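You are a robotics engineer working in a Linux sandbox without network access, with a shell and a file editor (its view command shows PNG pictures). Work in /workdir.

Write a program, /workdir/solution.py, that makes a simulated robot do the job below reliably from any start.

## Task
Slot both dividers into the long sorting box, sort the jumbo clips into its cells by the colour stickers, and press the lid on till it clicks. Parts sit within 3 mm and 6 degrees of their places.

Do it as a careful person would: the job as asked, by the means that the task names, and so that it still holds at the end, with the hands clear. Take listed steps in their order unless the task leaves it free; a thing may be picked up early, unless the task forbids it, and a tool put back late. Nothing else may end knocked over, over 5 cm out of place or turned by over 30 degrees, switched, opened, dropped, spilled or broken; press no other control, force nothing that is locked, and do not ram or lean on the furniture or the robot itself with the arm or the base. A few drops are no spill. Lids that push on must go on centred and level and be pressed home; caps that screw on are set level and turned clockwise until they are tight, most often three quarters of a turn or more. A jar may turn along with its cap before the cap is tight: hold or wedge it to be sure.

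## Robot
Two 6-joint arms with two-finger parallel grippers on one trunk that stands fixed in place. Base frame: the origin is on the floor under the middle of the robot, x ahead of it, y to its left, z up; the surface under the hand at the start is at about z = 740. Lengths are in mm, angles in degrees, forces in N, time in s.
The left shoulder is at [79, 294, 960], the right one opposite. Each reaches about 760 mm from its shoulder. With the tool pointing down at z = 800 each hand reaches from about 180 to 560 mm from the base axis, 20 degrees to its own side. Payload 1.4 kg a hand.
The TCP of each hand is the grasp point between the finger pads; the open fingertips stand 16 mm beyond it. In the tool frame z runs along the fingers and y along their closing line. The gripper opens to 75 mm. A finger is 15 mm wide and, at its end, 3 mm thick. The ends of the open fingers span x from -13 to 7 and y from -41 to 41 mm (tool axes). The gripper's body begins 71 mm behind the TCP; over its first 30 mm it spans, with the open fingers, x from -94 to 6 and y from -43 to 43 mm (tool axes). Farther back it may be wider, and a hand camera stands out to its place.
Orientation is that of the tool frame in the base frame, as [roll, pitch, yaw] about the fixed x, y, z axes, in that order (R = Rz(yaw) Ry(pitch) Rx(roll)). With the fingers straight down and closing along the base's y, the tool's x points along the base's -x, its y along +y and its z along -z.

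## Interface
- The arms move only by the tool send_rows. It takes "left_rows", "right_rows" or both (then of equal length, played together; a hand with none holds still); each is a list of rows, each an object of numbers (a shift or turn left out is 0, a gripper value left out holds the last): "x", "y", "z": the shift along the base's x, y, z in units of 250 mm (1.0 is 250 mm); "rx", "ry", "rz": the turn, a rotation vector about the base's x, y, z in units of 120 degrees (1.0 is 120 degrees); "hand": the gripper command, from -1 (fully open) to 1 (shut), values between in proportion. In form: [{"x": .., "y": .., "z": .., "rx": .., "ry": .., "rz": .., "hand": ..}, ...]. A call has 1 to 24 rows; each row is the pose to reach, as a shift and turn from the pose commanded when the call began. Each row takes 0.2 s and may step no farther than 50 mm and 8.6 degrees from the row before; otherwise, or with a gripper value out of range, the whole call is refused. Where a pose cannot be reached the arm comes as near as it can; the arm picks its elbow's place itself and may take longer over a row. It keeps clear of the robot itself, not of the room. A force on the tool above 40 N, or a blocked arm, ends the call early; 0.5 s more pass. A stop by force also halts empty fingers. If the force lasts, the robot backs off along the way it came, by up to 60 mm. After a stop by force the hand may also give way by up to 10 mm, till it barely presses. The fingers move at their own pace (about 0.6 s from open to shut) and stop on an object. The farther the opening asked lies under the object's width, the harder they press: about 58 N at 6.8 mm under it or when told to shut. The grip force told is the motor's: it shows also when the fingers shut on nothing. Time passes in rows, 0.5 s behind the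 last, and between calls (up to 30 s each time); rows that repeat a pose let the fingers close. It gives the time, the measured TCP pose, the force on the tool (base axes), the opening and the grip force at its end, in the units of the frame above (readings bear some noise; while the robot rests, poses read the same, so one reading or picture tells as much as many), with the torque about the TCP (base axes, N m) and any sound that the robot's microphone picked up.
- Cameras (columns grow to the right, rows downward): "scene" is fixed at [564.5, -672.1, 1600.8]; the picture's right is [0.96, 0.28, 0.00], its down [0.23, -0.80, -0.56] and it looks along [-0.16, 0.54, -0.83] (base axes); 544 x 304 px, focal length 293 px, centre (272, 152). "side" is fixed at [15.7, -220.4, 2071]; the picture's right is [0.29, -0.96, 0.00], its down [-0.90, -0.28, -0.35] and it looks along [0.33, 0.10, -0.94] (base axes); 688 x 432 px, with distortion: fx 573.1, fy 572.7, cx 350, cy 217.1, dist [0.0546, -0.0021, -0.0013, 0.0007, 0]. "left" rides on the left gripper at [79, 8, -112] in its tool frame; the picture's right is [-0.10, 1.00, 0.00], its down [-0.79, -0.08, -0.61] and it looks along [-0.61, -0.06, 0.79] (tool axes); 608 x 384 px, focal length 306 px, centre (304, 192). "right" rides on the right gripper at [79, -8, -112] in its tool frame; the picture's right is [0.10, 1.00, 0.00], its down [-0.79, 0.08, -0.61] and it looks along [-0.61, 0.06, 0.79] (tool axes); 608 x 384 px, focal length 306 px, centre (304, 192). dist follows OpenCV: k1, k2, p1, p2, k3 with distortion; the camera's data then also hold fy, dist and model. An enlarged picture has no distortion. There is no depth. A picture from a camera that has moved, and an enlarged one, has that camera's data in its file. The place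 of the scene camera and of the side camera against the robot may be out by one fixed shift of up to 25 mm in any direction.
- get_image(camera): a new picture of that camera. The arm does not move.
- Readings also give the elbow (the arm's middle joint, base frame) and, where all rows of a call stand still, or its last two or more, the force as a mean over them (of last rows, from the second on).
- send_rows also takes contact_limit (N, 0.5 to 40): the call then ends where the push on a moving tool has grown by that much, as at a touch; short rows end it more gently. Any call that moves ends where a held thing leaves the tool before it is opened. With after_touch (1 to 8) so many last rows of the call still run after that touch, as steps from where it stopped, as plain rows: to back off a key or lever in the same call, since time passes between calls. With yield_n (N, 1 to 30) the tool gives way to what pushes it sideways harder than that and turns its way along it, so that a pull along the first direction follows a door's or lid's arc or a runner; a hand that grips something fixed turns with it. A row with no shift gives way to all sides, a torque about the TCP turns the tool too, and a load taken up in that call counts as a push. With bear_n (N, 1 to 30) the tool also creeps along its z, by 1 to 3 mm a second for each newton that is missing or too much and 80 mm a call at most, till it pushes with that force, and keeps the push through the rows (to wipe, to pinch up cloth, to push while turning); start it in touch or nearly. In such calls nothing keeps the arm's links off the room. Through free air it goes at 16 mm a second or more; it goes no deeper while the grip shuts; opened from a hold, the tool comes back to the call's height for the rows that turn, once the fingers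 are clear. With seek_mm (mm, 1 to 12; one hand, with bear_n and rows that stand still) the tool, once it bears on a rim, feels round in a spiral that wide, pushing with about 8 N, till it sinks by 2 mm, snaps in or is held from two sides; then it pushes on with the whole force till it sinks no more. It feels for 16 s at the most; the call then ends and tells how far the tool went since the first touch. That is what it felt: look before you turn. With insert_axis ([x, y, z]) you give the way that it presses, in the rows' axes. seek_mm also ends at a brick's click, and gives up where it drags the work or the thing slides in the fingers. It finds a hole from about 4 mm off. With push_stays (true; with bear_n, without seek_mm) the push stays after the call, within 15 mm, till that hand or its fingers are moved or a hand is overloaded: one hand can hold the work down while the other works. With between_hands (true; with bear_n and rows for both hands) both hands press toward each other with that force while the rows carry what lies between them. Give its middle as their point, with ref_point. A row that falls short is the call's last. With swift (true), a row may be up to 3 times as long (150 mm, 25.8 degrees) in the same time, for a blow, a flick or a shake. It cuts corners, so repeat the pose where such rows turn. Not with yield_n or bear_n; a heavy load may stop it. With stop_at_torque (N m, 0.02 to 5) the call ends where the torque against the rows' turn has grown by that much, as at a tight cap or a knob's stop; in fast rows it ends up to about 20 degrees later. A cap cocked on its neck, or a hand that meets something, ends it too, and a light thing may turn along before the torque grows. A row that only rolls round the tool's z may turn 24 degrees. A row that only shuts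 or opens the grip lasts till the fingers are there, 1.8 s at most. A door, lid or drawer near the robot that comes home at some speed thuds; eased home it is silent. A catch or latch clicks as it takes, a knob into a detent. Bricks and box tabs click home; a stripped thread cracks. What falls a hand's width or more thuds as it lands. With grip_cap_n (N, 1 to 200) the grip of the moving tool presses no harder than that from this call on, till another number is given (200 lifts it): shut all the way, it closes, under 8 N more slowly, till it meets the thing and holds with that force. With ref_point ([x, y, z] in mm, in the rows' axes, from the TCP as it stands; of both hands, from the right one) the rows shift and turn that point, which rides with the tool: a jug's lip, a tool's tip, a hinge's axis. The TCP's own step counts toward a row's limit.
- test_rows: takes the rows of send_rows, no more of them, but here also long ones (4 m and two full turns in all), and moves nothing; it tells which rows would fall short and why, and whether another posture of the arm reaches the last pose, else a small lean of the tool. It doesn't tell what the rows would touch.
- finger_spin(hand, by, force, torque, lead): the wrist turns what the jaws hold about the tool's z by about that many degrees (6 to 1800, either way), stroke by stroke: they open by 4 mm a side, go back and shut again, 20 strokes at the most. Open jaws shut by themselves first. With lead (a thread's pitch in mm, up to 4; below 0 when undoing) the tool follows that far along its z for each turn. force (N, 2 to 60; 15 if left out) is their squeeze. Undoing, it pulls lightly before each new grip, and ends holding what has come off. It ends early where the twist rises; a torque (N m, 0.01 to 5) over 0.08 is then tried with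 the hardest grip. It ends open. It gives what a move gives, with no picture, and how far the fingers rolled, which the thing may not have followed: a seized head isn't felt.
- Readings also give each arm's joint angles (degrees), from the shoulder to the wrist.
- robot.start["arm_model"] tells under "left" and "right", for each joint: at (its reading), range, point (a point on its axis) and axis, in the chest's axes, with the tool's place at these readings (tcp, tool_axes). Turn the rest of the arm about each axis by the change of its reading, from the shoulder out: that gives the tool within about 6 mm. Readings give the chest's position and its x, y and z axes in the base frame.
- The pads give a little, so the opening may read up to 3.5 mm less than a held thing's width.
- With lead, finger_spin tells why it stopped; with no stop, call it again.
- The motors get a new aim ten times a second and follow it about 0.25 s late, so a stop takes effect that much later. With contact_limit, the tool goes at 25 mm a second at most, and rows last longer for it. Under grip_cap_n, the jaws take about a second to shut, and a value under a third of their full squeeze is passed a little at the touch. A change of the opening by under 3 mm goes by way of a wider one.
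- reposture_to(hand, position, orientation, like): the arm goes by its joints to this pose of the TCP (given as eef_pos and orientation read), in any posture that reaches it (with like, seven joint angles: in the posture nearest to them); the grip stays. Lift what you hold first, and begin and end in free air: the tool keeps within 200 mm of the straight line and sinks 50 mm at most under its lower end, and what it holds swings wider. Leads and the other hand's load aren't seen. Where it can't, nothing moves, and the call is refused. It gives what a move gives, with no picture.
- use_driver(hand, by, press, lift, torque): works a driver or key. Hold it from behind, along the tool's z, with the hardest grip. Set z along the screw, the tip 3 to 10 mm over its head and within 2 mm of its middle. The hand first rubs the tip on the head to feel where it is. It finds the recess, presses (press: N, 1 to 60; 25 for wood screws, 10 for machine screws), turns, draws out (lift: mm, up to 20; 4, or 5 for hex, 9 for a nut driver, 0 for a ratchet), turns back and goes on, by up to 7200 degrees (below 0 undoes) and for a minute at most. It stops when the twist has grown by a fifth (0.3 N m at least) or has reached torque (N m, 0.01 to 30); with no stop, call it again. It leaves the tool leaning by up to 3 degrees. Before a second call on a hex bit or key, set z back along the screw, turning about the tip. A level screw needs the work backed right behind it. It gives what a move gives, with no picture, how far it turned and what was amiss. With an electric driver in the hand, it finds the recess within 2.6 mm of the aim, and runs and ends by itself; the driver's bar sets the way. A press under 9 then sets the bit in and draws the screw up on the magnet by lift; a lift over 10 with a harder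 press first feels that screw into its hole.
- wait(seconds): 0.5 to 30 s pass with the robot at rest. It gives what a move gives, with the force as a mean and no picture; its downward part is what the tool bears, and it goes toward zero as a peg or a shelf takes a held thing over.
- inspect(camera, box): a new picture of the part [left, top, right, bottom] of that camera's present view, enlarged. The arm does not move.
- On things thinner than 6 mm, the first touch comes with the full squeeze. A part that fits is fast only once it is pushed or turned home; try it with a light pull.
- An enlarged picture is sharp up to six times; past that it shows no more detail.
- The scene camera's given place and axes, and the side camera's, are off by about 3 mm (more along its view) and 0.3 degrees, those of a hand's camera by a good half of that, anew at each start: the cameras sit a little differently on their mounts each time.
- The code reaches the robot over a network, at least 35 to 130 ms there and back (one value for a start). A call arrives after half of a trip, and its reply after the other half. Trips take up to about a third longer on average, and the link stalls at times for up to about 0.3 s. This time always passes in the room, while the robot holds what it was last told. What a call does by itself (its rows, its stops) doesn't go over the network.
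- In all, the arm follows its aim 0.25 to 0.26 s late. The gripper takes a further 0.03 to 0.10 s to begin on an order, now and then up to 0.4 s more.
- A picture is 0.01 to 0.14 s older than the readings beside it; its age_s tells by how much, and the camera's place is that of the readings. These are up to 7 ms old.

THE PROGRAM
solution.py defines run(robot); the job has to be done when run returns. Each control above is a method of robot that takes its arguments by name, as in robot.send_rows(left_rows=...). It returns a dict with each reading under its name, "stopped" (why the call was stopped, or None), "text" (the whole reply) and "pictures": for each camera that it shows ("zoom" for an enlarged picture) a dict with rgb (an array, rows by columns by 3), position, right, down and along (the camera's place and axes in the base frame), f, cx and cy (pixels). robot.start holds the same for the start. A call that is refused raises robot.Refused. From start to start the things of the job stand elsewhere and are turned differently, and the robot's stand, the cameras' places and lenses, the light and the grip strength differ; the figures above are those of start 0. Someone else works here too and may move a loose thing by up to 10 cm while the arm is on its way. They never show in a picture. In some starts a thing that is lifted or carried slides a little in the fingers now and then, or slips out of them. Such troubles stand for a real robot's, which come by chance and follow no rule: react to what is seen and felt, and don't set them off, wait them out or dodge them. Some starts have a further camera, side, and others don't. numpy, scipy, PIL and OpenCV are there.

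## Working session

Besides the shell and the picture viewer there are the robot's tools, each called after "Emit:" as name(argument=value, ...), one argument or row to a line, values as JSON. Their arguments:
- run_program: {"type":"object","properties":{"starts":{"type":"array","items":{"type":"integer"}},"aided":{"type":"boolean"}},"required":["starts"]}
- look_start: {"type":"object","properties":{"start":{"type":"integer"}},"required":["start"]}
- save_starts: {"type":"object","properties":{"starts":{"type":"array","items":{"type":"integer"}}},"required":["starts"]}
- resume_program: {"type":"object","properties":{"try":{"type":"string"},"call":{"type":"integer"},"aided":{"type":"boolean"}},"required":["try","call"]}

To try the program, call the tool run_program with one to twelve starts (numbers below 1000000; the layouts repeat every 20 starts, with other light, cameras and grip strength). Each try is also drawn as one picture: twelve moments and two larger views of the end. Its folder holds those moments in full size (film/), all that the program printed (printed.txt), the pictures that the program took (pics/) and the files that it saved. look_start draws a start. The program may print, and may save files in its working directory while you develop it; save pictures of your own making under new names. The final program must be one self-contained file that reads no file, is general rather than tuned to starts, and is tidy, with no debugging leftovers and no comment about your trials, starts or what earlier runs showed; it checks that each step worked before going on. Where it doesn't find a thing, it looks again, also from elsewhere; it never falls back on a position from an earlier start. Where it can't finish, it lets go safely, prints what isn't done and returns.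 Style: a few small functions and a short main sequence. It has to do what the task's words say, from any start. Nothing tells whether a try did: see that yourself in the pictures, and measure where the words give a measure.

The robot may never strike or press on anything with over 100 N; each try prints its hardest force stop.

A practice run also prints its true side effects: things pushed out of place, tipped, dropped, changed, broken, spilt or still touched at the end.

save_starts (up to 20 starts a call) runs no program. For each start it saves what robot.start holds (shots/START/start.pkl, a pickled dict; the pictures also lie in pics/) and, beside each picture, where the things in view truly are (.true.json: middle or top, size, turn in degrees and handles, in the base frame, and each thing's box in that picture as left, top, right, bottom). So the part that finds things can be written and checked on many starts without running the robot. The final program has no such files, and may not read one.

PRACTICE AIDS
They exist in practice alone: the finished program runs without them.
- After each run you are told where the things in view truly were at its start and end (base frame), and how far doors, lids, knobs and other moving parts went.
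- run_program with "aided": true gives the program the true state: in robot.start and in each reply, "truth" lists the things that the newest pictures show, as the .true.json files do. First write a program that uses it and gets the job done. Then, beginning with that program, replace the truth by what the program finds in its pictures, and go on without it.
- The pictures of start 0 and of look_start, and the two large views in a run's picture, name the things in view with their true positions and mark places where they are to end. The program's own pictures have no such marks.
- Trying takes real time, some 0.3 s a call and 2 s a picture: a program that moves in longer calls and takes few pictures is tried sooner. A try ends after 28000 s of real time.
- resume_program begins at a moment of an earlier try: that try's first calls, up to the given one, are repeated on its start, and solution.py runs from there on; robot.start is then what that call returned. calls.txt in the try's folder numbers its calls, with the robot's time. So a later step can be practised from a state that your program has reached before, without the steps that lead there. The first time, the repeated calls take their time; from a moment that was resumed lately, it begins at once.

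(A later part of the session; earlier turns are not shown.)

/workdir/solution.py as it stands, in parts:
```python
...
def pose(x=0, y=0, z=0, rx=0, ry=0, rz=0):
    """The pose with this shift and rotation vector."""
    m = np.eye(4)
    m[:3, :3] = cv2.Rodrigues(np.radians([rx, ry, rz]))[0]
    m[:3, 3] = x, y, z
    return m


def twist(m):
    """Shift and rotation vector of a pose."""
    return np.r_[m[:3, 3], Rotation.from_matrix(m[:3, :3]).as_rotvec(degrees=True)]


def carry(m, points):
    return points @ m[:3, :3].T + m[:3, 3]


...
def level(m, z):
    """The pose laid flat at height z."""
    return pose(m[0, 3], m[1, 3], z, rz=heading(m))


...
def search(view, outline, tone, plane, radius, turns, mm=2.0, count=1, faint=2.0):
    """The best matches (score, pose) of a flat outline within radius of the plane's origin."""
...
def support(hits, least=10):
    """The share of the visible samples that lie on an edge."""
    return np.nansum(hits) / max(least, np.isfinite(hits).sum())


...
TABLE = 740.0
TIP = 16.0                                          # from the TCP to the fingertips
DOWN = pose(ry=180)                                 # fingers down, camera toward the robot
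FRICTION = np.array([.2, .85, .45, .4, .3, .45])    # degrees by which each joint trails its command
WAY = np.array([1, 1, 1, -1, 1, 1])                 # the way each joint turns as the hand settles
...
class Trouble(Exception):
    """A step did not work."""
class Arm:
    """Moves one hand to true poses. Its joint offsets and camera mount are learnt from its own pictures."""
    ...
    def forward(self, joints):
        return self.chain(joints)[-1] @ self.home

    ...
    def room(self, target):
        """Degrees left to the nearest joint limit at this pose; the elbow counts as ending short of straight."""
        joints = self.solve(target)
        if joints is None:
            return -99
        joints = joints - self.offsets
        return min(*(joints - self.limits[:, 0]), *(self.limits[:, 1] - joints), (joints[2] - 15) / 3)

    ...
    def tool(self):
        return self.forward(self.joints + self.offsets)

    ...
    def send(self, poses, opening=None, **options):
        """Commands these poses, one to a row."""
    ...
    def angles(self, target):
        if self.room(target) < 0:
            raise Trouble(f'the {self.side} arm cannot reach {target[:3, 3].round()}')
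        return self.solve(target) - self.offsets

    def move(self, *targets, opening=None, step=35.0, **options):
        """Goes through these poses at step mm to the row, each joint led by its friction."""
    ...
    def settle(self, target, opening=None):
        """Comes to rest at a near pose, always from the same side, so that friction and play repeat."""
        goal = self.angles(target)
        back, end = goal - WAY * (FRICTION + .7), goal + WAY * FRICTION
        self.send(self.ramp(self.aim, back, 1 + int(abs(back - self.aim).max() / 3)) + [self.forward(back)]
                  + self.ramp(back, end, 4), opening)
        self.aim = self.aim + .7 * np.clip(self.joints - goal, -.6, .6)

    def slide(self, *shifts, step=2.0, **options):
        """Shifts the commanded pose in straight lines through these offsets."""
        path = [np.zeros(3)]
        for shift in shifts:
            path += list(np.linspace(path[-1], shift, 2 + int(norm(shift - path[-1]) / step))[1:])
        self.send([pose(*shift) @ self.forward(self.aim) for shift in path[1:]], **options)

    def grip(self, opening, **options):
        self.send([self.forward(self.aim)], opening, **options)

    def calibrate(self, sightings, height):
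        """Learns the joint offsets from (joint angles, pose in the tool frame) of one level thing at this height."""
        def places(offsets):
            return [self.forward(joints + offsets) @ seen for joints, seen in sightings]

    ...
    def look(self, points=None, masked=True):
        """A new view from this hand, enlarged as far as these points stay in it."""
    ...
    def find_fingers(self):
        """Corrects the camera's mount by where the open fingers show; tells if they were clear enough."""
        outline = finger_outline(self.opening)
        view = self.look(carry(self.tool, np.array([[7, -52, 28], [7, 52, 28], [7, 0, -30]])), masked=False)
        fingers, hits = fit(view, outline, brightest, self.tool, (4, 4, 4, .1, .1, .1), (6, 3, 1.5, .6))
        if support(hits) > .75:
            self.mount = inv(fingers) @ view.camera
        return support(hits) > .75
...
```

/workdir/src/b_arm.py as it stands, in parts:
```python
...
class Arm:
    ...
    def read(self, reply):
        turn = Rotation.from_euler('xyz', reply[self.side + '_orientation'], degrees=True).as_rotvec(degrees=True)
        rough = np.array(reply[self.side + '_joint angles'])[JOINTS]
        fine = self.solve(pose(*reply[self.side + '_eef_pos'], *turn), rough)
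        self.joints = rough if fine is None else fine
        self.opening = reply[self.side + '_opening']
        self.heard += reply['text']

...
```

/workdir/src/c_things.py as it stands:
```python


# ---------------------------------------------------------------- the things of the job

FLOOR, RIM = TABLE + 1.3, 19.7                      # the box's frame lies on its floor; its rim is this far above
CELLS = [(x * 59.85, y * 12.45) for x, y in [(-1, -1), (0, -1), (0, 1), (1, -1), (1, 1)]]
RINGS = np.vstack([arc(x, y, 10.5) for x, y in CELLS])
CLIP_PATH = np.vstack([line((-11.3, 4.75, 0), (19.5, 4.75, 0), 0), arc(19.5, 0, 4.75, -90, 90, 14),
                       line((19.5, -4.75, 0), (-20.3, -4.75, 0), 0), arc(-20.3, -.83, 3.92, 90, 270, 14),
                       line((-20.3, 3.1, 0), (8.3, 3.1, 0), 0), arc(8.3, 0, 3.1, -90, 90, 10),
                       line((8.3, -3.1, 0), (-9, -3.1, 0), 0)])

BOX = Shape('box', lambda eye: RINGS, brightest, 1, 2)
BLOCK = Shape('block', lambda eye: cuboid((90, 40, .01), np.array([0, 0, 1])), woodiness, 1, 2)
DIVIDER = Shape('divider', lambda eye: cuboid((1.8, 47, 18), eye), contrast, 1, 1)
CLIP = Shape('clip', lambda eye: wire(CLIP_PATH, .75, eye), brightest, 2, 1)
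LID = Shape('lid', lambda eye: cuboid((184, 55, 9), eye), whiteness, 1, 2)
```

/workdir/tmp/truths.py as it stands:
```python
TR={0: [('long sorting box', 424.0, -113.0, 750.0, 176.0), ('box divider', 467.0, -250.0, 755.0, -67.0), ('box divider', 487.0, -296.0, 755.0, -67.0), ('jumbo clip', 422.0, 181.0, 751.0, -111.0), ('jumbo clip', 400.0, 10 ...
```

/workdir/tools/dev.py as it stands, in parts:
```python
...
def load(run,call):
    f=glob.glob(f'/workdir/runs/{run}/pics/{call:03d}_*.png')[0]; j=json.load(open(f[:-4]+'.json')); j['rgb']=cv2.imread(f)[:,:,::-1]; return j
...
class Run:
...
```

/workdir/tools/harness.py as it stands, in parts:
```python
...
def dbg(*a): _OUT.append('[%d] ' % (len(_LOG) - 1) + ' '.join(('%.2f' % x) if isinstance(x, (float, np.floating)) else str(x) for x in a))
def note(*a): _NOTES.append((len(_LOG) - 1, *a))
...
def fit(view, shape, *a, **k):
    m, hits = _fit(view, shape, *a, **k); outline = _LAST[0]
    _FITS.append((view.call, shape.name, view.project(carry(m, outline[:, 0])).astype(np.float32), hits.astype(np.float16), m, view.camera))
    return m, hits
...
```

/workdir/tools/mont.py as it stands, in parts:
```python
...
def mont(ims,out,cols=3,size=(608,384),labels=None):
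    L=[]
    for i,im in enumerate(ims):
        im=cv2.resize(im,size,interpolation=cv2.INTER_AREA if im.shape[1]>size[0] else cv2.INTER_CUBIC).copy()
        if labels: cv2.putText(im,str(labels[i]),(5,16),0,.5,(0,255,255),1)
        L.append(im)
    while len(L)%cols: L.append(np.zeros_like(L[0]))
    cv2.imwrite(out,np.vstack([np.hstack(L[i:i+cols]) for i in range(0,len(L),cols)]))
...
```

```bash
cd /workdir && cat >> src/c_things.py <<'E'
FLAT = (5, 5, 3, .4, .4, 5)                         # slack of a thing that lies level
HALF_TURN = pose(rz=180)


def around(at, length, width):
    """The corners of a rectangle about this pose."""
    return carry(at, np.array(list(product((-length / 2, length / 2), (-width / 2, width / 2), [0]))))


def fit_clip(view, guess, slack):
    """Fits a clip either way round and either side up; the pose given keeps the sense of the guess."""
    turns = [np.eye(4), HALF_TURN, pose(rx=180), pose(ry=180)]
    fits = [(*fit(view, CLIP, guess @ turn, slack, (1.2, .7, .4)), turn) for turn in turns]
    at, hits, turn = max(fits, key=lambda f: support(f[1]))
    return at @ turn, hits
E
cat > src/d_moves.py <<'E'


# ---------------------------------------------------------------- reaching

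CRUISE = TABLE + 66                                 # the TCP's height between places


def stance(lean, side=0):
    """The tool's pose with its fingertips at the origin, leaning about the closing line and sideways."""
    return pose(rx=side) @ pose(ry=-lean) @ DOWN @ pose(z=-TIP)


def raised(m):
    return pose(z=max(0, CRUISE - m[2, 3])) @ m


def facing(arm, at, hold):
    """The room that the arm has with this hold on a thing, and the thing's pose turned the better way round."""
    return max(((min(arm.room(m @ hold), arm.room(raised(m @ hold))), m) for m in (at, at @ HALF_TURN)),
               key=lambda option: option[0])


def plan(arms, places, holds):
    """The first hold with which one of the arms reaches all places, as (arm, hold), or None."""
    return next(((arm, hold) for hold in holds for arm in arms
                 if all(facing(arm, at, hold)[0] > 3 for at in places)), None)


def travel(arm, target, opening=None):
    stops = [raised(m) for m in (arm.tool, target) if m[2, 3] < CRUISE - 4]
    arm.move(*stops, target, opening=opening)


def line_up(arm, wanted, height, points, tolerance, opening=None):
    """Settles at a height over the tool pose that wanted() sees, till these tool points are plumb over their places.

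    Gives the drop that is left."""
    goal = wanted()
    for attempt in range(10):
        arm.settle(pose(z=height) @ goal, opening)
        goal = wanted()
        miss = carry(arm.tool, np.array(points)) - carry(goal, np.array(points))
        dbg('miss', (miss @ level(goal, 0)[:3, :3]).ravel())
        if norm(miss[:, :2], axis=1).max() < tolerance * (1 + attempt / 8):
            return miss[:, 2].mean()
    raise Trouble('the hand did not line up')
E
cat > tmp/exp.py <<'E'
def things(r): return (r['truth']['things'] if isinstance(r['truth'],dict) else r['truth'])
def see(arm,shape,guess,size,radius=12,slack=FLAT):
    v=arm.look(around(guess,size[0]+2*radius,size[1]+2*radius))
    g=search(v,shape,guess,radius,range(-6,7,2))[0][1]
    m,h=fit_clip(v,g,slack) if shape is CLIP else fit(v,shape,g,slack,(4,2,1,.5))
    dbg(shape.name,support(h),twist(inv(guess)@m),m[2,3]); return m
def run(robot):
    R,L=Arm(robot,'right'),Arm(robot,'left')
    b=[t for t in things(robot.start) if t['name']=='long sorting box'][0]['centre']
    T=min(TR.values(),key=lambda T:norm(np.array([t for t in T if t[0]=='long sorting box'][0][1:4])-b))
    get=lambda n:[pose(t[1],t[2],t[3],rz=t[4]) for t in T if t[0]==n]
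    def tell(*names): dbg('TRUE',[(t['name'][-7:],t['centre'],t['yaw'],t['tilt']) for t in things(robot.last) if t['name'] in names and norm(np.array(t['centre'][:2])-R.tool[:2,3])<(30 if 'clip' in t['name'] else 100)])
    L.move(pose(250,480,960,rz=30)@DOWN); dbg(R.find_fingers())
    B=level(get('long sorting box')[0],FLOOR); B0=B; S=[]
    bearing=np.degrees(np.arctan2(B[1,3]+300,B[0,3]-60))
    for turn,lean,h in [(0,10,90),(-45,0,70),(45,0,70)]:
        R.move(pose(*B[:2,3],TABLE+h,rz=bearing+turn)@pose(ry=-lean)@DOWN)
        if not S: dbg(R.find_fingers())
        B=see(R,BOX,B,(140,50),30,[5,5,10,5,5,5]); S.append((R.joints,inv(R.tool)@B)); B=R.calibrate(S,FLOOR)
    W=level(B,FLOOR)@inv(B0); box=[B]
    def seebox(): box[0]=see(R,BOX,box[0],(140,50),8,(3,3,3,1,1,2)); return box[0]
    for d,x in zip((-25,25),(-29.95,29.95)):
        K=[W@level(get('slotted block')[0],754)]
        _,hold=plan([R],[K[0]@pose(d,z=10),box[0]@pose(x,z=25)],[pose(z=-7)@stance(l) for l in (0,10,20)])
        rel=inv(K[0])@facing(R,K[0]@pose(d,z=10),hold)[1]@hold
        travel(R,raised(K[0]@rel),66)
        def wanted(): K[0]=see(R,BLOCK,K[0],(90,40),15); return K[0]@rel
        drop=line_up(R,wanted,12,[(0,-24,TIP),(0,24,TIP)],1.2,60)
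        R.slide((0,0,-drop),step=3); R.grip(0,grip_cap_n=20); dbg('open',R.opening,robot.last['right_grasp_force'],twist(inv(K[0]@rel)@R.tool))
        R.look(around(R.tool@inv(hold),30,60))
        R.move(raised(R.tool),step=10); H=[inv(hold)]
        def inhand():
            v=R.look(around(R.tool@H[0]@pose(z=-9),30,58)); m,h=fit(v,DIVIDER,R.tool@H[0],(3,.3,3,3,5,3),(3,1.5,.7,.3)); dbg('held',support(h),twist(hold@inv(R.tool)@m)); note('divheld',R.tool,R.opening)
        inhand()
        slot=inv(box[0])@facing(R,box[0]@pose(x,z=18),hold)[1]
        travel(R,raised(box[0]@slot@hold))
        def wanted(): return seebox()@slot@inv(H[0])
        drop=line_up(R,wanted,21.5,carry(H[0],np.array([(0,-23.5,-18),(0,23.5,-18)])),.35); inhand()
        for k in range(3):
            R.slide((0,0,-5.5),step=1.5); dbg('down',twist(inv(wanted())@R.tool),robot.last.get('right_wrist_force')); inhand()
        R.grip(56); inhand(); R.move(raised(R.tool),step=10); seebox(); tell('box divider','long sorting box')
    n=0
    for c in get('jumbo clip')[::-1]:
        C=[W@c]; cell=pose(*CELLS[n//2],RIM); p=plan([R],[C[0],box[0]@cell],[pose(z=-2.5)@stance(l) for l in (0,10,20,30)])
        if p is None or n>3: continue
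        hold=p[1]; n+=1; C[0]=facing(R,C[0],hold)[1]; dbg('CLIP',twist(hold@DOWN))
        travel(R,raised(C[0]@hold),40)
        def wanted(): C[0]=see(R,CLIP,C[0],(50,11),12); return C[0]@hold
        drop=line_up(R,wanted,10,[(0,0,TIP)],1.2,22)
        R.slide((0,0,-drop),step=3); wanted(); dbg('at',twist(inv(C[0])@R.tool@inv(hold))); R.grip(0,grip_cap_n=15); dbg('open',R.opening,robot.last['right_grasp_force'])
        R.move(raised(R.tool),step=15); H=inv(R.tool)@see(R,CLIP,R.tool@inv(hold),(50,11),6,(5,5,3,10,10,5))
        cell=inv(box[0])@facing(R,box[0]@cell,hold)[1]
        travel(R,raised(box[0]@cell@hold)); see(R,CLIP,R.tool@H,(50,11),6,(5,5,3,10,10,5))
        drop=line_up(R,lambda:seebox()@cell@hold,9,[(0,0,TIP)],1.2)
        R.slide((0,0,-drop-4),step=3); R.grip(16); R.move(raised(R.tool),step=15); R.grip(60); R.look(around(box[0]@cell@pose(z=-RIM),70,40)); tell('jumbo clip')
    D=[W@level(get('long box lid')[0],749)]
    _,hold=plan([R],[D[0],box[0]@pose(z=22)],[pose(-32,z=-5)@stance(l) for l in (15,22,30)]); D[0]=facing(R,D[0],hold)[1]
    travel(R,raised(D[0]@hold),75)
    def wanted(): D[0]=see(R,LID,D[0],(184,55),20); return D[0]@hold
    drop=line_up(R,wanted,14,[(0,0,TIP)],1.2)
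    R.slide((0,0,-drop),step=3); R.grip(0,grip_cap_n=20); dbg('open',R.opening)
    R.move(raised(R.tool),step=10); H=inv(R.tool)@see(R,LID,R.tool@inv(hold),(184,55),6,(5,2,3,1,3,2))
    seat=inv(box[0])@facing(R,box[0]@pose(z=RIM+9),hold)[1]
    travel(R,raised(box[0]@seat@hold)); see(R,LID,R.tool@H,(184,55),4,(5,2,3,1,3,2))
    def wanted(): return seebox()@seat@inv(H)
    drop=line_up(R,wanted,3,carry(H,np.array([(-92,0,-9),(92,0,-9)])),.5)
    for k in range(3):
        R.slide((0,0,-6),step=1.5); dbg('down',twist(inv(wanted())@R.tool))
    R.grip(66); R.move(raised(R.tool),step=10); seebox(); tell('long box lid','long sorting box')
    travel(R,box[0]@seat@pose(z=8)@stance(0),30)
    for k in range(8):
        R.slide((0,0,-10),step=3); dbg(R.tool[:3,3],robot.last['right_wrist_force'])
        if k==7 or robot.last['right_wrist_force'][2]>30: break
    R.move(raised(R.tool),step=10); R.move(raised(box[0]@seat@hold),opening=75); seebox(); tell('long box lid','long sorting box')
E
cat src/*.py tmp/truths.py tmp/exp.py tools/harness.py > solution.py
```

```text
(no output)
```

Emit:
run_program(
  starts=[7,12],
  aided=true,
)

```text
start 7: the program crashed; ended at 73 s after 72 calls; force stops 0; side effects: none; picture: runs/010_start7/film.png
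truly, at the start (base frame, mm): long sorting box middle [367.0, -241.0, 750.0], turned 25.0 degrees; box divider middle [284.0, -387.0, 755.0], turned -66.0 degrees; box divider middle [304.0, -433.0, 755.0], turned -66.0 degrees; jumbo clip middle [298.0, 34.0, 751.0], turned -95.0 degrees; jumbo clip middle [299.0, -51.0, 751.0], turned 76.0 degrees; jumbo clip middle [344.0, 31.0, 751.0], turned -86.0 degrees; jumbo clip middle [344.0, -53.0, 751.0], turned 106.0 degrees; jumbo clip middle [387.0, 28.0, 751.0], turned -79.0 degrees; jumbo clip middle [386.0, -54.0, 751.0], turned 76.0 degrees; jumbo clip middle [432.0, 27.0, 751.0], turned 91.0 degrees; jumbo clip middle [434.0, -54.0, 751.0], turned -100.0 degrees; jumbo clip middle [480.0, 27.0, 751.0], turned -99.0 degrees; jumbo clip middle [477.0, -57.0, 751.0], turned -99.0 degrees; long box lid middle [380.0, -427.0, 744.0], turned 90.0 degrees; ribbed sorting mat middle [388.0, -12.0, 745.0], turned -91.0 degrees; slotted block middle [294.0, -410.0, 747.0], turned -66.0 degrees
truly, at the end (base frame, mm): long sorting box middle [367.0, -241.0, 750.0], turned 25.0 degrees; box divider middle [345.0, -251.0, 760.0], turned 25.0 degrees; box divider middle [302.0, -431.0, 755.0], turned -66.0 degrees; jumbo clip middle [298.0, 34.0, 751.0], turned -95.0 degrees; jumbo clip middle [299.0, -51.0, 751.0], turned 76.0 degrees; jumbo clip middle [344.0, 31.0, 751.0], turned -86.0 degrees; jumbo clip middle [344.0, -53.0, 751.0], turned 106.0 degrees; jumbo clip middle [387.0, 28.0, 751.0], turned -79.0 degrees; jumbo clip middle [386.0, -54.0, 751.0], turned 76.0 degrees; jumbo clip middle [432.0, 27.0, 751.0], turned 91.0 degrees; jumbo clip middle [434.0, -54.0, 751.0], turned -100.0 degrees; jumbo clip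 middle [480.0, 27.0, 751.0], turned -99.0 degrees; jumbo clip middle [477.0, -57.0, 751.0], turned -99.0 degrees; long box lid middle [380.0, -427.0, 744.0], turned 90.0 degrees; slotted block middle [292.0, -408.0, 747.0], turned -66.0 degrees; sorting chart middle [629.0, -200.0, 873.0], turned -90.0 degrees
Traceback (most recent call last):
  File "solution.py", line 590, in run
    try: _run(_Rec(robot))
         ~~~~^^^^^^^^^^^^^
  File "solution.py", line 508, in run
    drop=line_up(R,wanted,12,[(0,-24,TIP),(0,24,TIP)],1.2,60)
  File "solution.py", line 479, in line_up
    raise Trouble('the hand did not line up')
<run_path>.Trouble: the hand did not line up

start 12: the program crashed; ended at 142 s after 142 calls; force stops 0; side effects: none; picture: runs/010_start12/film.png
truly, at the start (base frame, mm): long sorting box middle [414.0, -110.0, 750.0], turned -27.0 degrees; box divider middle [317.0, -224.0, 755.0], turned -60.0 degrees; box divider middle [342.0, -268.0, 755.0], turned -60.0 degrees; jumbo clip middle [321.0, 186.0, 751.0], turned -106.0 degrees; jumbo clip middle [305.0, 103.0, 751.0], turned 65.0 degrees; jumbo clip middle [366.0, 175.0, 751.0], turned -97.0 degrees; jumbo clip middle [350.0, 93.0, 751.0], turned 95.0 degrees; jumbo clip middle [407.0, 164.0, 751.0], turned -90.0 degrees; jumbo clip middle [390.0, 83.0, 751.0], turned 65.0 degrees; jumbo clip middle [451.0, 154.0, 751.0], turned 80.0 degrees; jumbo clip middle [438.0, 74.0, 751.0], turned -111.0 degrees; jumbo clip middle [498.0, 145.0, 751.0], turned -110.0 degrees; jumbo clip middle [479.0, 63.0, 751.0], turned -110.0 degrees; long box lid middle [406.0, -394.0, 744.0], turned 10.0 degrees; ribbed sorting mat middle [400.0, 124.0, 745.0], turned -102.0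 degrees; slotted block middle [330.0, -246.0, 747.0], turned -60.0 degrees
truly, at the end (base frame, mm): long sorting box middle [445.0, 136.0, 762.0], turned 73.0 degrees; box divider middle [436.0, 107.0, 762.0], turned 73.0 degrees; box divider middle [453.0, 164.0, 762.0], turned 73.0 degrees; jumbo clip middle [321.0, 186.0, 751.0], turned -106.0 degrees; jumbo clip middle [305.0, 103.0, 751.0], turned 64.0 degrees; jumbo clip middle [366.0, 175.0, 751.0], turned -97.0 degrees; jumbo clip middle [349.0, 92.0, 751.0], turned 95.0 degrees; jumbo clip middle [407.0, 164.0, 751.0], turned -90.0 degrees; jumbo clip middle [390.0, 83.0, 751.0], turned 65.0 degrees; jumbo clip middle [451.0, 154.0, 751.0], turned 80.0 degrees; jumbo clip middle [438.0, 74.0, 751.0], turned -111.0 degrees; jumbo clip middle [498.0, 145.0, 751.0], turned -111.0 degrees; jumbo clip middle [444.0, 72.0, 754.0], turned -109.0 degrees; long box lid middle [406.0, -394.0, 744.0], turned 10.0 degrees; slotted block middle [327.0, -243.0, 747.0], turned -60.0 degrees; ribbed sorting mat middle [400.0, 124.0, 745.0], turned -102.0 degrees
Traceback (most recent call last):
  File "solution.py", line 590, in run
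    try: _run(_Rec(robot))
         ~~~~^^^^^^^^^^^^^
  File "solution.py", line 534, in run
    drop=line_up(R,lambda:seebox()@cell@hold,9,[(0,0,TIP)],1.2)
  File "solution.py", line 479, in line_up
    raise Trouble('the hand did not line up')
<run_path>.Trouble: the hand did not line up
```

```bash
cd /workdir && tr -s ' ' < runs/010_start7/dbg.txt | grep -v '^ ' | sed -n '6,52p' | grep -v '] box'; echo; tr -s ' ' < runs/010_start12/dbg.txt | grep -v '^ '| grep -v '] box' | sed -n '3,60p'
cat > tools/show.py <<'E'
exec(open('/workdir/tools/dev.py').read())
def shot(r,c,over=True):
    im=load(r.name,r.num[c])['rgb'][:,:,::-1].copy()
    best={}
    for f in r.fits:
        if f[0]==c and over:
            k=(f[1],tuple((f[4][:2,3]/25).round())); 
            if k not in best or support(f[3].astype(float))>=support(best[k][3].astype(float)): best[k]=f
    for f in best.values():
        for p,h in zip(f[2],f[3]):
            if abs(p).max()<5000: cv2.circle(im,tuple((p*8).round().astype(int).tolist()),5,(0,255,0) if h==1 else (0,0,255) if h==0 else (255,0,255),-1,cv2.LINE_AA,3)
    return im
if __name__=='__main__':
    ims=[];L=[];over=True
    for a in sys.argv[2:]:
        if 'start' in a: r=Run(a); continue
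        if a=='raw': over=not over; continue
        for c in ([int(a)] if '-' not in a else [c for c in r.num if int(a.split('-')[0])<=c<=int(a.split('-')[1])]):
            ims.append(shot(r,c,over)); L.append(f'{r.name} {c}')
    cols=int(sys.argv[1]); mont(ims,'/workdir/tmp/a.png',cols,size={4:(480,303),5:(384,243),6:(320,202)}.get(cols,(608,384)),labels=L)
E
```

```text
[11] block 0.73 [ 2.43 -2.24 0.57 -0.38 -0.43 -0.26] 754.57
[13] block 0.63 [-9.67 0.64 -0.92 -0.22 0.12 0.37] 753.57
[13] miss [-8.09 1.8 11.63 -8.62 1.8 11.66]
[15] block 0.77 [ 3.69 0.08 -1.2 0.21 1.1 0.23] 752.39
[15] miss [ 4.98 1.41 11.44 4.93 1.42 11.23]
[17] block 0.73 [-0.06 0.29 -0.33 0.09 1.07 0.18] 752.06
[17] miss [-0.11 -0.19 12.17 -0.55 -0.18 12.11]
[19] open 46.80 20.10 [ 0.33 -0.36 1.29 0.35 -1.19 0.52]
[22] held 0.16 [ 0.2 0.05 -0.31 1.98 0.79 -0.16]
[26] miss [ 1.14 1.18 21.04 1.03 1.18 21.28]
[28] miss [-0.72 0.12 22.27 -0.39 0.12 22.47]
[30] miss [ 0.45 -0.29 20.65 0.26 -0.29 20.66]
[32] miss [-0.53 0.24 21.24 -0.28 0.24 21.43]
[34] miss [ 0.22 0.7 22.35 0.05 0.7 22.28]
[36] miss [-0.23 -0.31 21.17 -0.08 -0.31 21.09]
[37] held 0.25 [-0.52 -0.01 0.17 0.35 -2.74 -0.03]
[39] down [ 0.01 0.51 -15.63 0.09 0.18 -0.39] None
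[40] held 0.44 [-0.98 0.03 0.31 1.02 1.97 0.08]
[42] down [ -0.34 0.33 -10.69 0.14 0.08 -0.44] None
[43] held 0.35 [ 0.26 -0.1 -1.8 0.12 -4.51 -1.77]
[45] down [-0.58 0.26 -8.82 0.11 0.07 -0.44] None
[46] held 0.31 [ 0.12 -0.05 -1.11 -1.8 -1.31 -1.66]
[48] held 0.49 [-3.72 -0.09 0.66 -1.81 -0.16 -3.1 ]
[50] TRUE [('ing box', [367.0, -241.0, 750.0], 25.0, 0), ('divider', [345.0, -251.0, 760.0], 25.0, 4)]
[52] block 0.84 [-13.76 -2.6 0.4 -0.17 -0.06 -0.1 ] 754.40
[54] block 0.71 [ 0.9 -0.04 -0.66 -0.2 -0.08 0.22] 753.75
[54] miss [ 4.35 0.94 11.41 3.89 0.95 11.22]
[56] block 0.82 [-10.49 0.36 -0.34 -0.02 -0.22 -0. ] 753.39
[56] miss [-11.87 -0.03 13.26 -11.66 -0.03 13.38]
[58] block 0.62 [11.29 0.03 0.15 -0.19 -0.07 -0.01] 753.61
[58] miss [11.6 -0.32 11.12 11.4 -0.32 11.37]
[60] block 0.82 [-9.85 0.18 -0.03 0. -0.12 -0.03] 753.50
[60] miss [-9.74 -0.34 12.34 -9.66 -0.34 12.39]
[62] block 0.62 [ 9.54 -0.18 -0.03 -0.05 -0.1 -0.03] 753.56
[62] miss [ 8.79 0.07 11.97 8.73 0.07 11.92]
[64] block 0.73 [-9.71 0.28 0.26 -0.02 -0.1 0.01] 753.70

[11] block 0.86 [ 0.07 0.57 0.44 -0.12 0.4 -0.32] 754.44
[13] block 0.90 [-1.24 -0.08 -0.72 -0.18 -0.09 0.41] 753.73
[13] miss [-1.16 1.05 11.63 -1.68 1.05 11.77]
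[15] block 0.87 [ 0.01 -0.11 -0.01 -0.05 0.04 -0.09] 753.72
[15] miss [ 0.21 -0.07 11.42 0.18 -0.07 11.25]
[17] open 46.20 19.50 [ 0.65 -0.82 1.2 0.49 -0. -0.05]
[20] held 0.98 [ 1.04 -0.05 -1.12 0.76 -2.42 0.25]
[24] miss [-0.86 0.54 20.4 -0.72 0.54 20.32]
[26] miss [ 0.01 -0.51 21.8 -0.12 -0.51 22.06]
[28] miss [-0.27 0.34 22.76 -0.23 0.34 22.84]
[29] held 0.96 [ 0.7 -0.02 -0.58 0.66 -2.58 0.19]
[31] down [ -0.15 -0.36 -16.65 -0.12 -0.12 -0.01] None
[32] held 0.96 [ 0.55 -0.03 -0.35 0.48 -2.66 0.09]
[34] down [ 0.77 -0.3 -11.15 -0.29 -0.13 0.12] None
[35] held 0.96 [ 1.09 -0.08 -1.19 -0.25 -2.42 -0.33]
[37] down [ 1.49 -0.42 -9.15 -0.39 -0.19 0.12] None
[38] held 0.98 [ 2.02 -0.15 -2.62 -0.17 -1.98 -0.28]
[40] held 0.31 [ 0.06 -0.28 2.9 -1.48 0.36 0.86]
[42] TRUE [('ing box', [412.0, -114.0, 750.0], -26.0, 0), ('divider', [385.0, -101.0, 751.0], -26.0, 0)]
[44] block 0.90 [-1.85 0.37 0.4 -0.24 0. -0.27] 754.40
[46] block 0.91 [-1.33 -0.31 -0.8 -0.26 0.06 0.24] 753.59
[46] miss [-0.33 0.43 11.56 -0.59 0.43 11.4 ]
[48] open 46.10 19.50 [-0.44 -1.22 0.93 0.39 0.05 0.32]
[51] held 0.98 [-0.12 0.02 0.1 0.65 -2.14 0.52]
[55] miss [ 0.51 -0.6 22.56 0.82 -0.6 22.77]
[57] miss [-1.36 -0.32 21.89 -1.48 -0.32 22.13]
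[59] miss [-0.97 0.43 22.54 -1.01 0.43 22.47]
[61] miss [-0.16 0.62 21.22 -0.22 0.62 21.23]
[63] miss [ 0.06 0.62 21.29 0. 0.62 21.22]
[65] miss [ 0.2 -0.67 21.37 0.39 -0.67 21.36]
[67] miss [ 1.06 -0.84 21.68 1.11 -0.84 21.74]
[69] miss [ 0.04 0.55 20.5 0.16 0.55 20.56]
[70] held 1.00 [-0.06 0. -0.23 0.47 -2.55 0.41]
[72] down [ 0.71 -0.27 -14.62 -0.15 0.16 -0.38] None
[73] held 0.95 [ 0.05 -0.01 -0.4 0.56 -2.5 0.46]
[75] down [ 0.74 -0.26 -10.58 -0.21 0.04 -0.37] None
[76] held 0.93 [ 1.86 -0.19 -3.19 -0.43 -1.63 -0.09]
[78] down [ 0.68 -0.19 -8.83 -0.17 0.06 -0.31] None
[79] held 0.97 [ 1.62 -0.19 -2.84 -0.65 -1.76 -0.23]
[81] held 0.29 [ 1.52 -0.06 0.17 -2.14 1.96 -0.67]
[83] TRUE [('ing box', [409.0, -119.0, 750.0], -27.0, 0), ('divider', [383.0, -105.0, 751.0], -27.0, 0), ('divider', [436.0, -132.0, 751.0], -27.0, 0)]
[83] CLIP [ -5.47 0. 12.54 0. -20. 0. ]
[85] clip 0.96 [ 3.02 -0.05 -0.47 -0. 0.08 -0.71] 750.53
[87] clip 0.96 [ 0.4 0.15 0.11 0.04 -0.16 -0.13] 750.64
[87] miss [2.6 0.17 5.57]
[89] clip 0.94 [ 0.45 -0.19 -1.14 -0.05 -0.2 0. ] 749.50
[89] miss [ 1.81 -0.36 8.86]
[91] clip 0.95 [ 0.19 0.15 -0.05 -0.09 -0.21 0.02] 749.45
[91] miss [ 0.46 -0.73 10.26]
[93] clip 0.96 [ 0.48 -0.06 0.12 0. -0.05 -0.1 ] 749.58
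[93] at [-1.93 1.72 5.93 0.4 0.61 0.17]
[94] open 9.90 24.70
[96] clip 0.81 [ 1.02 -0.06 -0.26 -5.7 -0.98 -0.9 ] 798.69
[98] clip 0.50 [-0.02 -1.03 0.56 3.91 1.49 -1.59] 798.08
[101] miss [-2.11 -0.05 11.79]
[103] miss [1.34 2.39 8.24]
[105] miss [-0.42 -0.29 8.63]
[110] TRUE [('bo clip', [347.0, -101.0, 782.0], 146.0, 1)]
```

```bash
cd /workdir && python tools/show.py 3 010_start7 13 22 37 46 50 010_start12 20 29 38 40 93 107 110
```

```text
Traceback (most recent call last):
  File "/workdir/tools/show.py", line 19, in <module>
    ims.append(shot(r,c,over)); L.append(f'{r.name} {c}')
               ~~~~^^^^^^^^^^
  File "/workdir/tools/show.py", line 3, in shot
    im=load(r.name,r.num[c])['rgb'][:,:,::-1].copy()
                   ~~~~~^^^
KeyError: 107
```

```bash
cd /workdir && python - <<'E'
exec(open('tools/dev.py').read())
r=Run('010_start12'); print(list(r.num)[-28:])
for i in (92,94,95,106,107,108,109): l=r.log[i][2]; print(i,l['t'],l['right_eef_pos'],l['right_opening'],l['right_grasp_force'],l['right_wrist_force'],l['text'].split('\n')[20:])
E
python tools/show.py 3 010_start7 13 22 37 46 50 010_start12 20 29 38 40 93 105 110
```

```text
[85, 87, 89, 91, 93, 96, 98, 99, 101, 103, 105, 110, 112, 114, 116, 119, 121, 122, 124, 126, 128, 130, 132, 134, 136, 138, 140, 142]
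92 83.8 [476.5, 54.6, 765.5] 21.7 0.0 [0.0, -1.2, 2.5] []
94 85.7 [478.4, 56.7, 759.5] 9.9 24.7 [3.0, 2.2, -0.7] ['chest position: [0.0, -0.1, 959.9]', 'chest axes: [[1.0, 0.0, 0.0], [0.0, 1.0, 0.0], [0.0, 0.0, 1.0]]']
95 87.2 [480.7, 58.7, 808.6] 9.9 24.7 [6.1, 3.4, -1.1] []
106 99.0 [349.4, -104.6, 768.3] 9.9 24.7 [0.7, -0.2, 1.3] []
107 100.0 [349.3, -104.8, 768.0] 15.1 0.1 [-0.2, 0.3, 3.4] ['chest position: [0.0, -0.1, 959.9]', 'chest axes: [[1.0, 0.0, 0.0], [0.0, 1.0, 0.0], [0.0, 0.0, 1.0]]']
108 101.3 [349.4, -104.8, 806.9] 15.1 0.1 [1.3, 1.9, -1.6] []
109 106.9 [348.3, -104.1, 807.4] 16.0 0.1 [0.6, -0.4, -0.6] ['chest position: [0.0, -0.1, 959.9]', 'chest axes: [[1.0, 0.0, 0.0], [0.0, 1.0, 0.0], [0.0, 0.0, 1.0]]']
```

View /workdir/tmp/a.png

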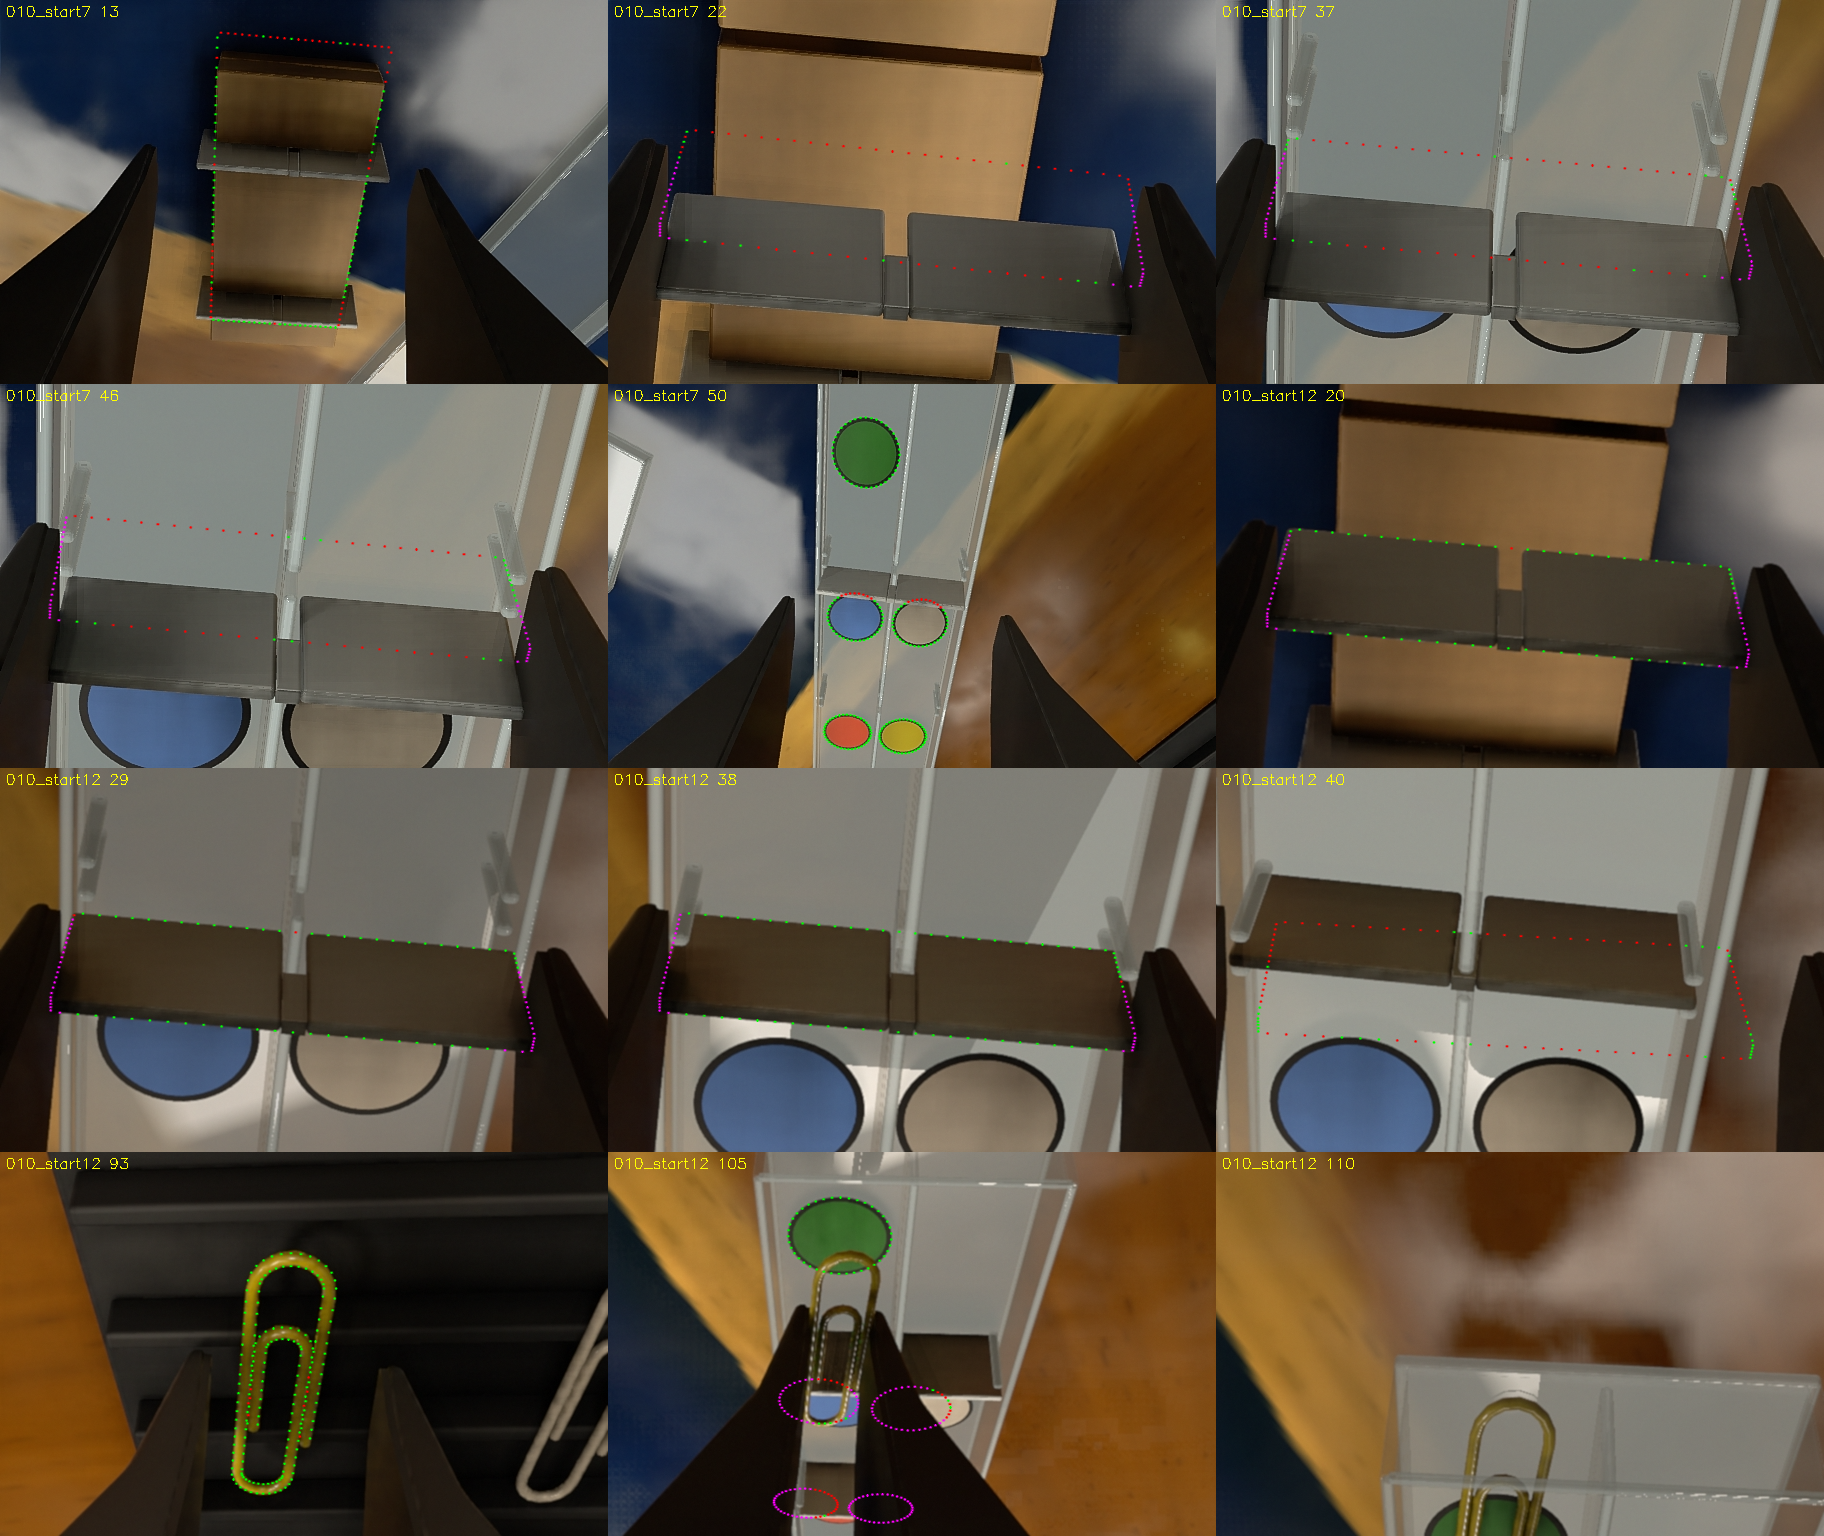

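```bash
cd /workdir
cp tmp/exp.py tmp/exp10.py; cat > tmp/exp.py <<'E'
def run(robot):
    A=Arm(robot,'right'); rng=np.random.default_rng(1)
    G=pose(400,-150,800,rz=20)@DOWN; A.move(G); q=A.angles(G)
    for name,up,prof,hold in [('a',.7,[.25,.5,.75,1],1),('b',.7,[.5,1],1),('c',.7,[1],1),('d',1.5,[.25,.5,.75,1],1),('e',1.5,[.5,1],1),('f',1.5,[.35,.65,.85,.95,1],1),('g',.7,np.arange(1,11)/10,1),('h',.7,[.25,.5,.75,1],4),('i',.7,[1],4)]:
        E=[];Q=[];D={1.5:[],5:[]}
        for i in range(12):
            g=q+rng.normal(0,.1,6); back,end=g-WAY*(FRICTION+up),g+WAY*FRICTION
            A.send([A.forward(back)]*(1+hold)+[A.forward(back+(end-back)*p) for p in prof])
            E.append((inv(A.forward(g))@A.tool@[0,0,25,1])[:3]); Q.append(A.joints-g)
            if name in 'ace':
                st=[1.5,5][i%2]; t=A.tool; A.slide((0,0,-4.4),step=st); D[st].append((inv(t)@A.tool@[0,0,25,1])[:3]-[0,0,25])
        dbg(name,np.std(E,0),np.std(Q,0),np.mean(Q,0),*[(k,np.mean(v,0),np.std(v,0)) for k,v in D.items() if v])
        if name in 'ah': dbg(np.array(Q).T)
E
cat src/*.py tmp/exp.py tools/harness.py > solution.py
```

```text
(no output)
```

Emit:
run_program(
  starts=[12],
  aided=true,
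)

```text
start 12: the program ran to its end; ended at 239 s after 145 calls; force stops 0; side effects: none; picture: runs/011_start12/film.png
truly, at the start (base frame, mm): long sorting box middle [414.0, -110.0, 750.0], turned -27.0 degrees; box divider middle [317.0, -224.0, 755.0], turned -60.0 degrees; box divider middle [342.0, -268.0, 755.0], turned -60.0 degrees; jumbo clip middle [321.0, 186.0, 751.0], turned -106.0 degrees; jumbo clip middle [305.0, 103.0, 751.0], turned 65.0 degrees; jumbo clip middle [366.0, 175.0, 751.0], turned -97.0 degrees; jumbo clip middle [350.0, 93.0, 751.0], turned 95.0 degrees; jumbo clip middle [407.0, 164.0, 751.0], turned -90.0 degrees; jumbo clip middle [390.0, 83.0, 751.0], turned 65.0 degrees; jumbo clip middle [451.0, 154.0, 751.0], turned 80.0 degrees; jumbo clip middle [438.0, 74.0, 751.0], turned -111.0 degrees; jumbo clip middle [498.0, 145.0, 751.0], turned -110.0 degrees; jumbo clip middle [479.0, 63.0, 751.0], turned -110.0 degrees; long box lid middle [406.0, -394.0, 744.0], turned 10.0 degrees; ribbed sorting mat middle [400.0, 124.0, 745.0], turned -102.0 degrees; slotted block middle [330.0, -246.0, 747.0], turned -60.0 degrees
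truly, at the end (base frame, mm): long sorting box middle [414.0, -110.0, 750.0], turned -27.0 degrees; box divider middle [317.0, -224.0, 755.0], turned -60.0 degrees; box divider middle [342.0, -268.0, 755.0], turned -60.0 degrees; jumbo clip middle [321.0, 186.0, 751.0], turned -106.0 degrees; jumbo clip middle [305.0, 103.0, 751.0], turned 65.0 degrees; jumbo clip middle [366.0, 175.0, 751.0], turned -97.0 degrees; jumbo clip middle [350.0, 93.0, 751.0], turned 95.0 degrees; jumbo clip middle [407.0, 164.0, 751.0], turned -90.0 degrees; jumbo clip middle [390.0, 83.0, 751.0], turned 65.0 degrees; jumbo clip middle [451.0, 154.0, 751.0], turned 80.0 degrees; jumbo clip middle [438.0, 74.0, 751.0], turned -111.0 degrees; jumbo clip middle [498.0, 145.0, 751.0], turned -110.0 degrees; jumbo clip middle [479.0, 63.0, 751.0], turned -110.0 degrees; long box lid middle [406.0, -394.0, 744.0], turned 10.0 degrees; slotted block middle [330.0, -246.0, 747.0], turned -60.0 degrees; ribbed sorting mat middle [400.0, 124.0, 745.0], turned -102.0 degrees
```

```bash
cd /workdir && sed 's/array//g' runs/011_start12/dbg.txt | tr -s ' '
```

```text
[25] a [0.79 0.45 0.89] [0.08 0.17 0.27 0.22 0.09 0.13] [-0.07 0.04 0.09 -0.26 -0.02 0.13] (1.5, ([1.01, 0.52, 4.96]), ([0.33, 0.28, 0.46])) (5, ([ 0.66, -0.01, 4.68]), ([0.78, 0.16, 1.15]))
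[25] [[-0.18 0. -0. -0.17 -0.14 -0.08 -0.06 0.02 -0.08 -0.16 -0.1 0.08]
 [ 0.1 -0.05 0.18 0.2 0.31 0.18 -0.07 0.07 -0.18 -0.1 0.1 -0.26]
 [-0.24 0.08 -0.3 0.02 -0.27 0. 0.52 0.52 0.43 0.19 0.02 0.14]
 [-0.04 -0.16 0.13 -0.18 0. -0.34 -0.62 -0.49 -0.48 -0.49 -0.24 -0.2 ]
 [-0.08 -0.1 0.1 -0.23 -0.01 -0.06 0.04 -0. 0.04 -0.05 -0. 0.1 ]
 [-0.09 0.1 0.25 0.05 0.17 -0.04 0.25 0.26 0.13 -0.04 0.15 0.33]]
[37] b [0.93 0.52 0.68] [0.06 0.15 0.22 0.19 0.09 0.09] [-0.11 -0.14 0.27 -0.33 -0.03 0.02]
[61] c [0.56 0.38 0.98] [0.05 0.21 0.3 0.32 0.09 0.08] [-0.11 -0.18 0.17 -0.36 0.13 0.17] (1.5, ([2.03, 0.39, 6.07]), ([0.82, 0.31, 0.77])) (5, ([2.04, 0.37, 6.29]), ([0.73, 0.31, 0.83]))
[73] d [0.64 0.46 0.66] [0.07 0.11 0.22 0.21 0.09 0.1 ] [-0.1 -0.02 0.22 -0.24 -0.05 0.02]
[97] e [1.25 0.64 1.06] [0.12 0.23 0.35 0.2 0.07 0.11] [-0.13 0.09 -0.02 -0.2 0.03 0.11] (1.5, ([1.59, 0.73, 5.24]), ([0.69, 0.33, 0.76])) (5, ([1.49, 0.17, 4.43]), ([0.68, 0.42, 0.79]))
[109] f [0.72 0.46 0.62] [0.1 0.13 0.22 0.17 0.13 0.21] [-0.16 -0.05 0.43 -0.35 -0.15 0.07]
[121] g [0.89 0.66 0.97] [0.07 0.1 0.16 0.1 0.14 0.13] [-0.06 0.04 0.44 -0.38 -0.01 0.12]
[133] h [0.86 0.44 0.73] [0.05 0.11 0.2 0.18 0.09 0.11] [-0.14 0.04 0.25 -0.29 0.01 0.17]
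[133] [[-0.04 -0.08 -0.13 -0.17 -0.21 -0.16 -0.18 -0.2 -0.13 -0.14 -0.1 -0.17]
 [-0.01 0.01 -0.05 0.08 0.09 0.05 0.31 -0.11 -0.07 0.01 0.17 -0.02]
 [ 0.4 0.62 0.15 0.4 0.1 0.2 0.12 0.35 0.49 -0.04 -0.03 0.24]
 [-0.07 -0.52 -0.09 -0.48 -0.21 -0.26 -0.22 -0.37 -0.58 -0.1 -0.11 -0.48]
 [ 0.01 -0.12 0.01 0.07 -0.12 0.07 -0.11 0.12 0.13 0.1 0.07 -0.11]
 [ 0.31 0.31 0.19 0.34 0.08 0.07 0.21 0.2 0.06 -0.04 0.24 0.07]]
[145] i [0.94 0.55 1.25] [0.1 0.14 0.23 0.22 0.11 0.13] [-0.13 -0.26 0.33 -0.53 0.16 0.27]
```

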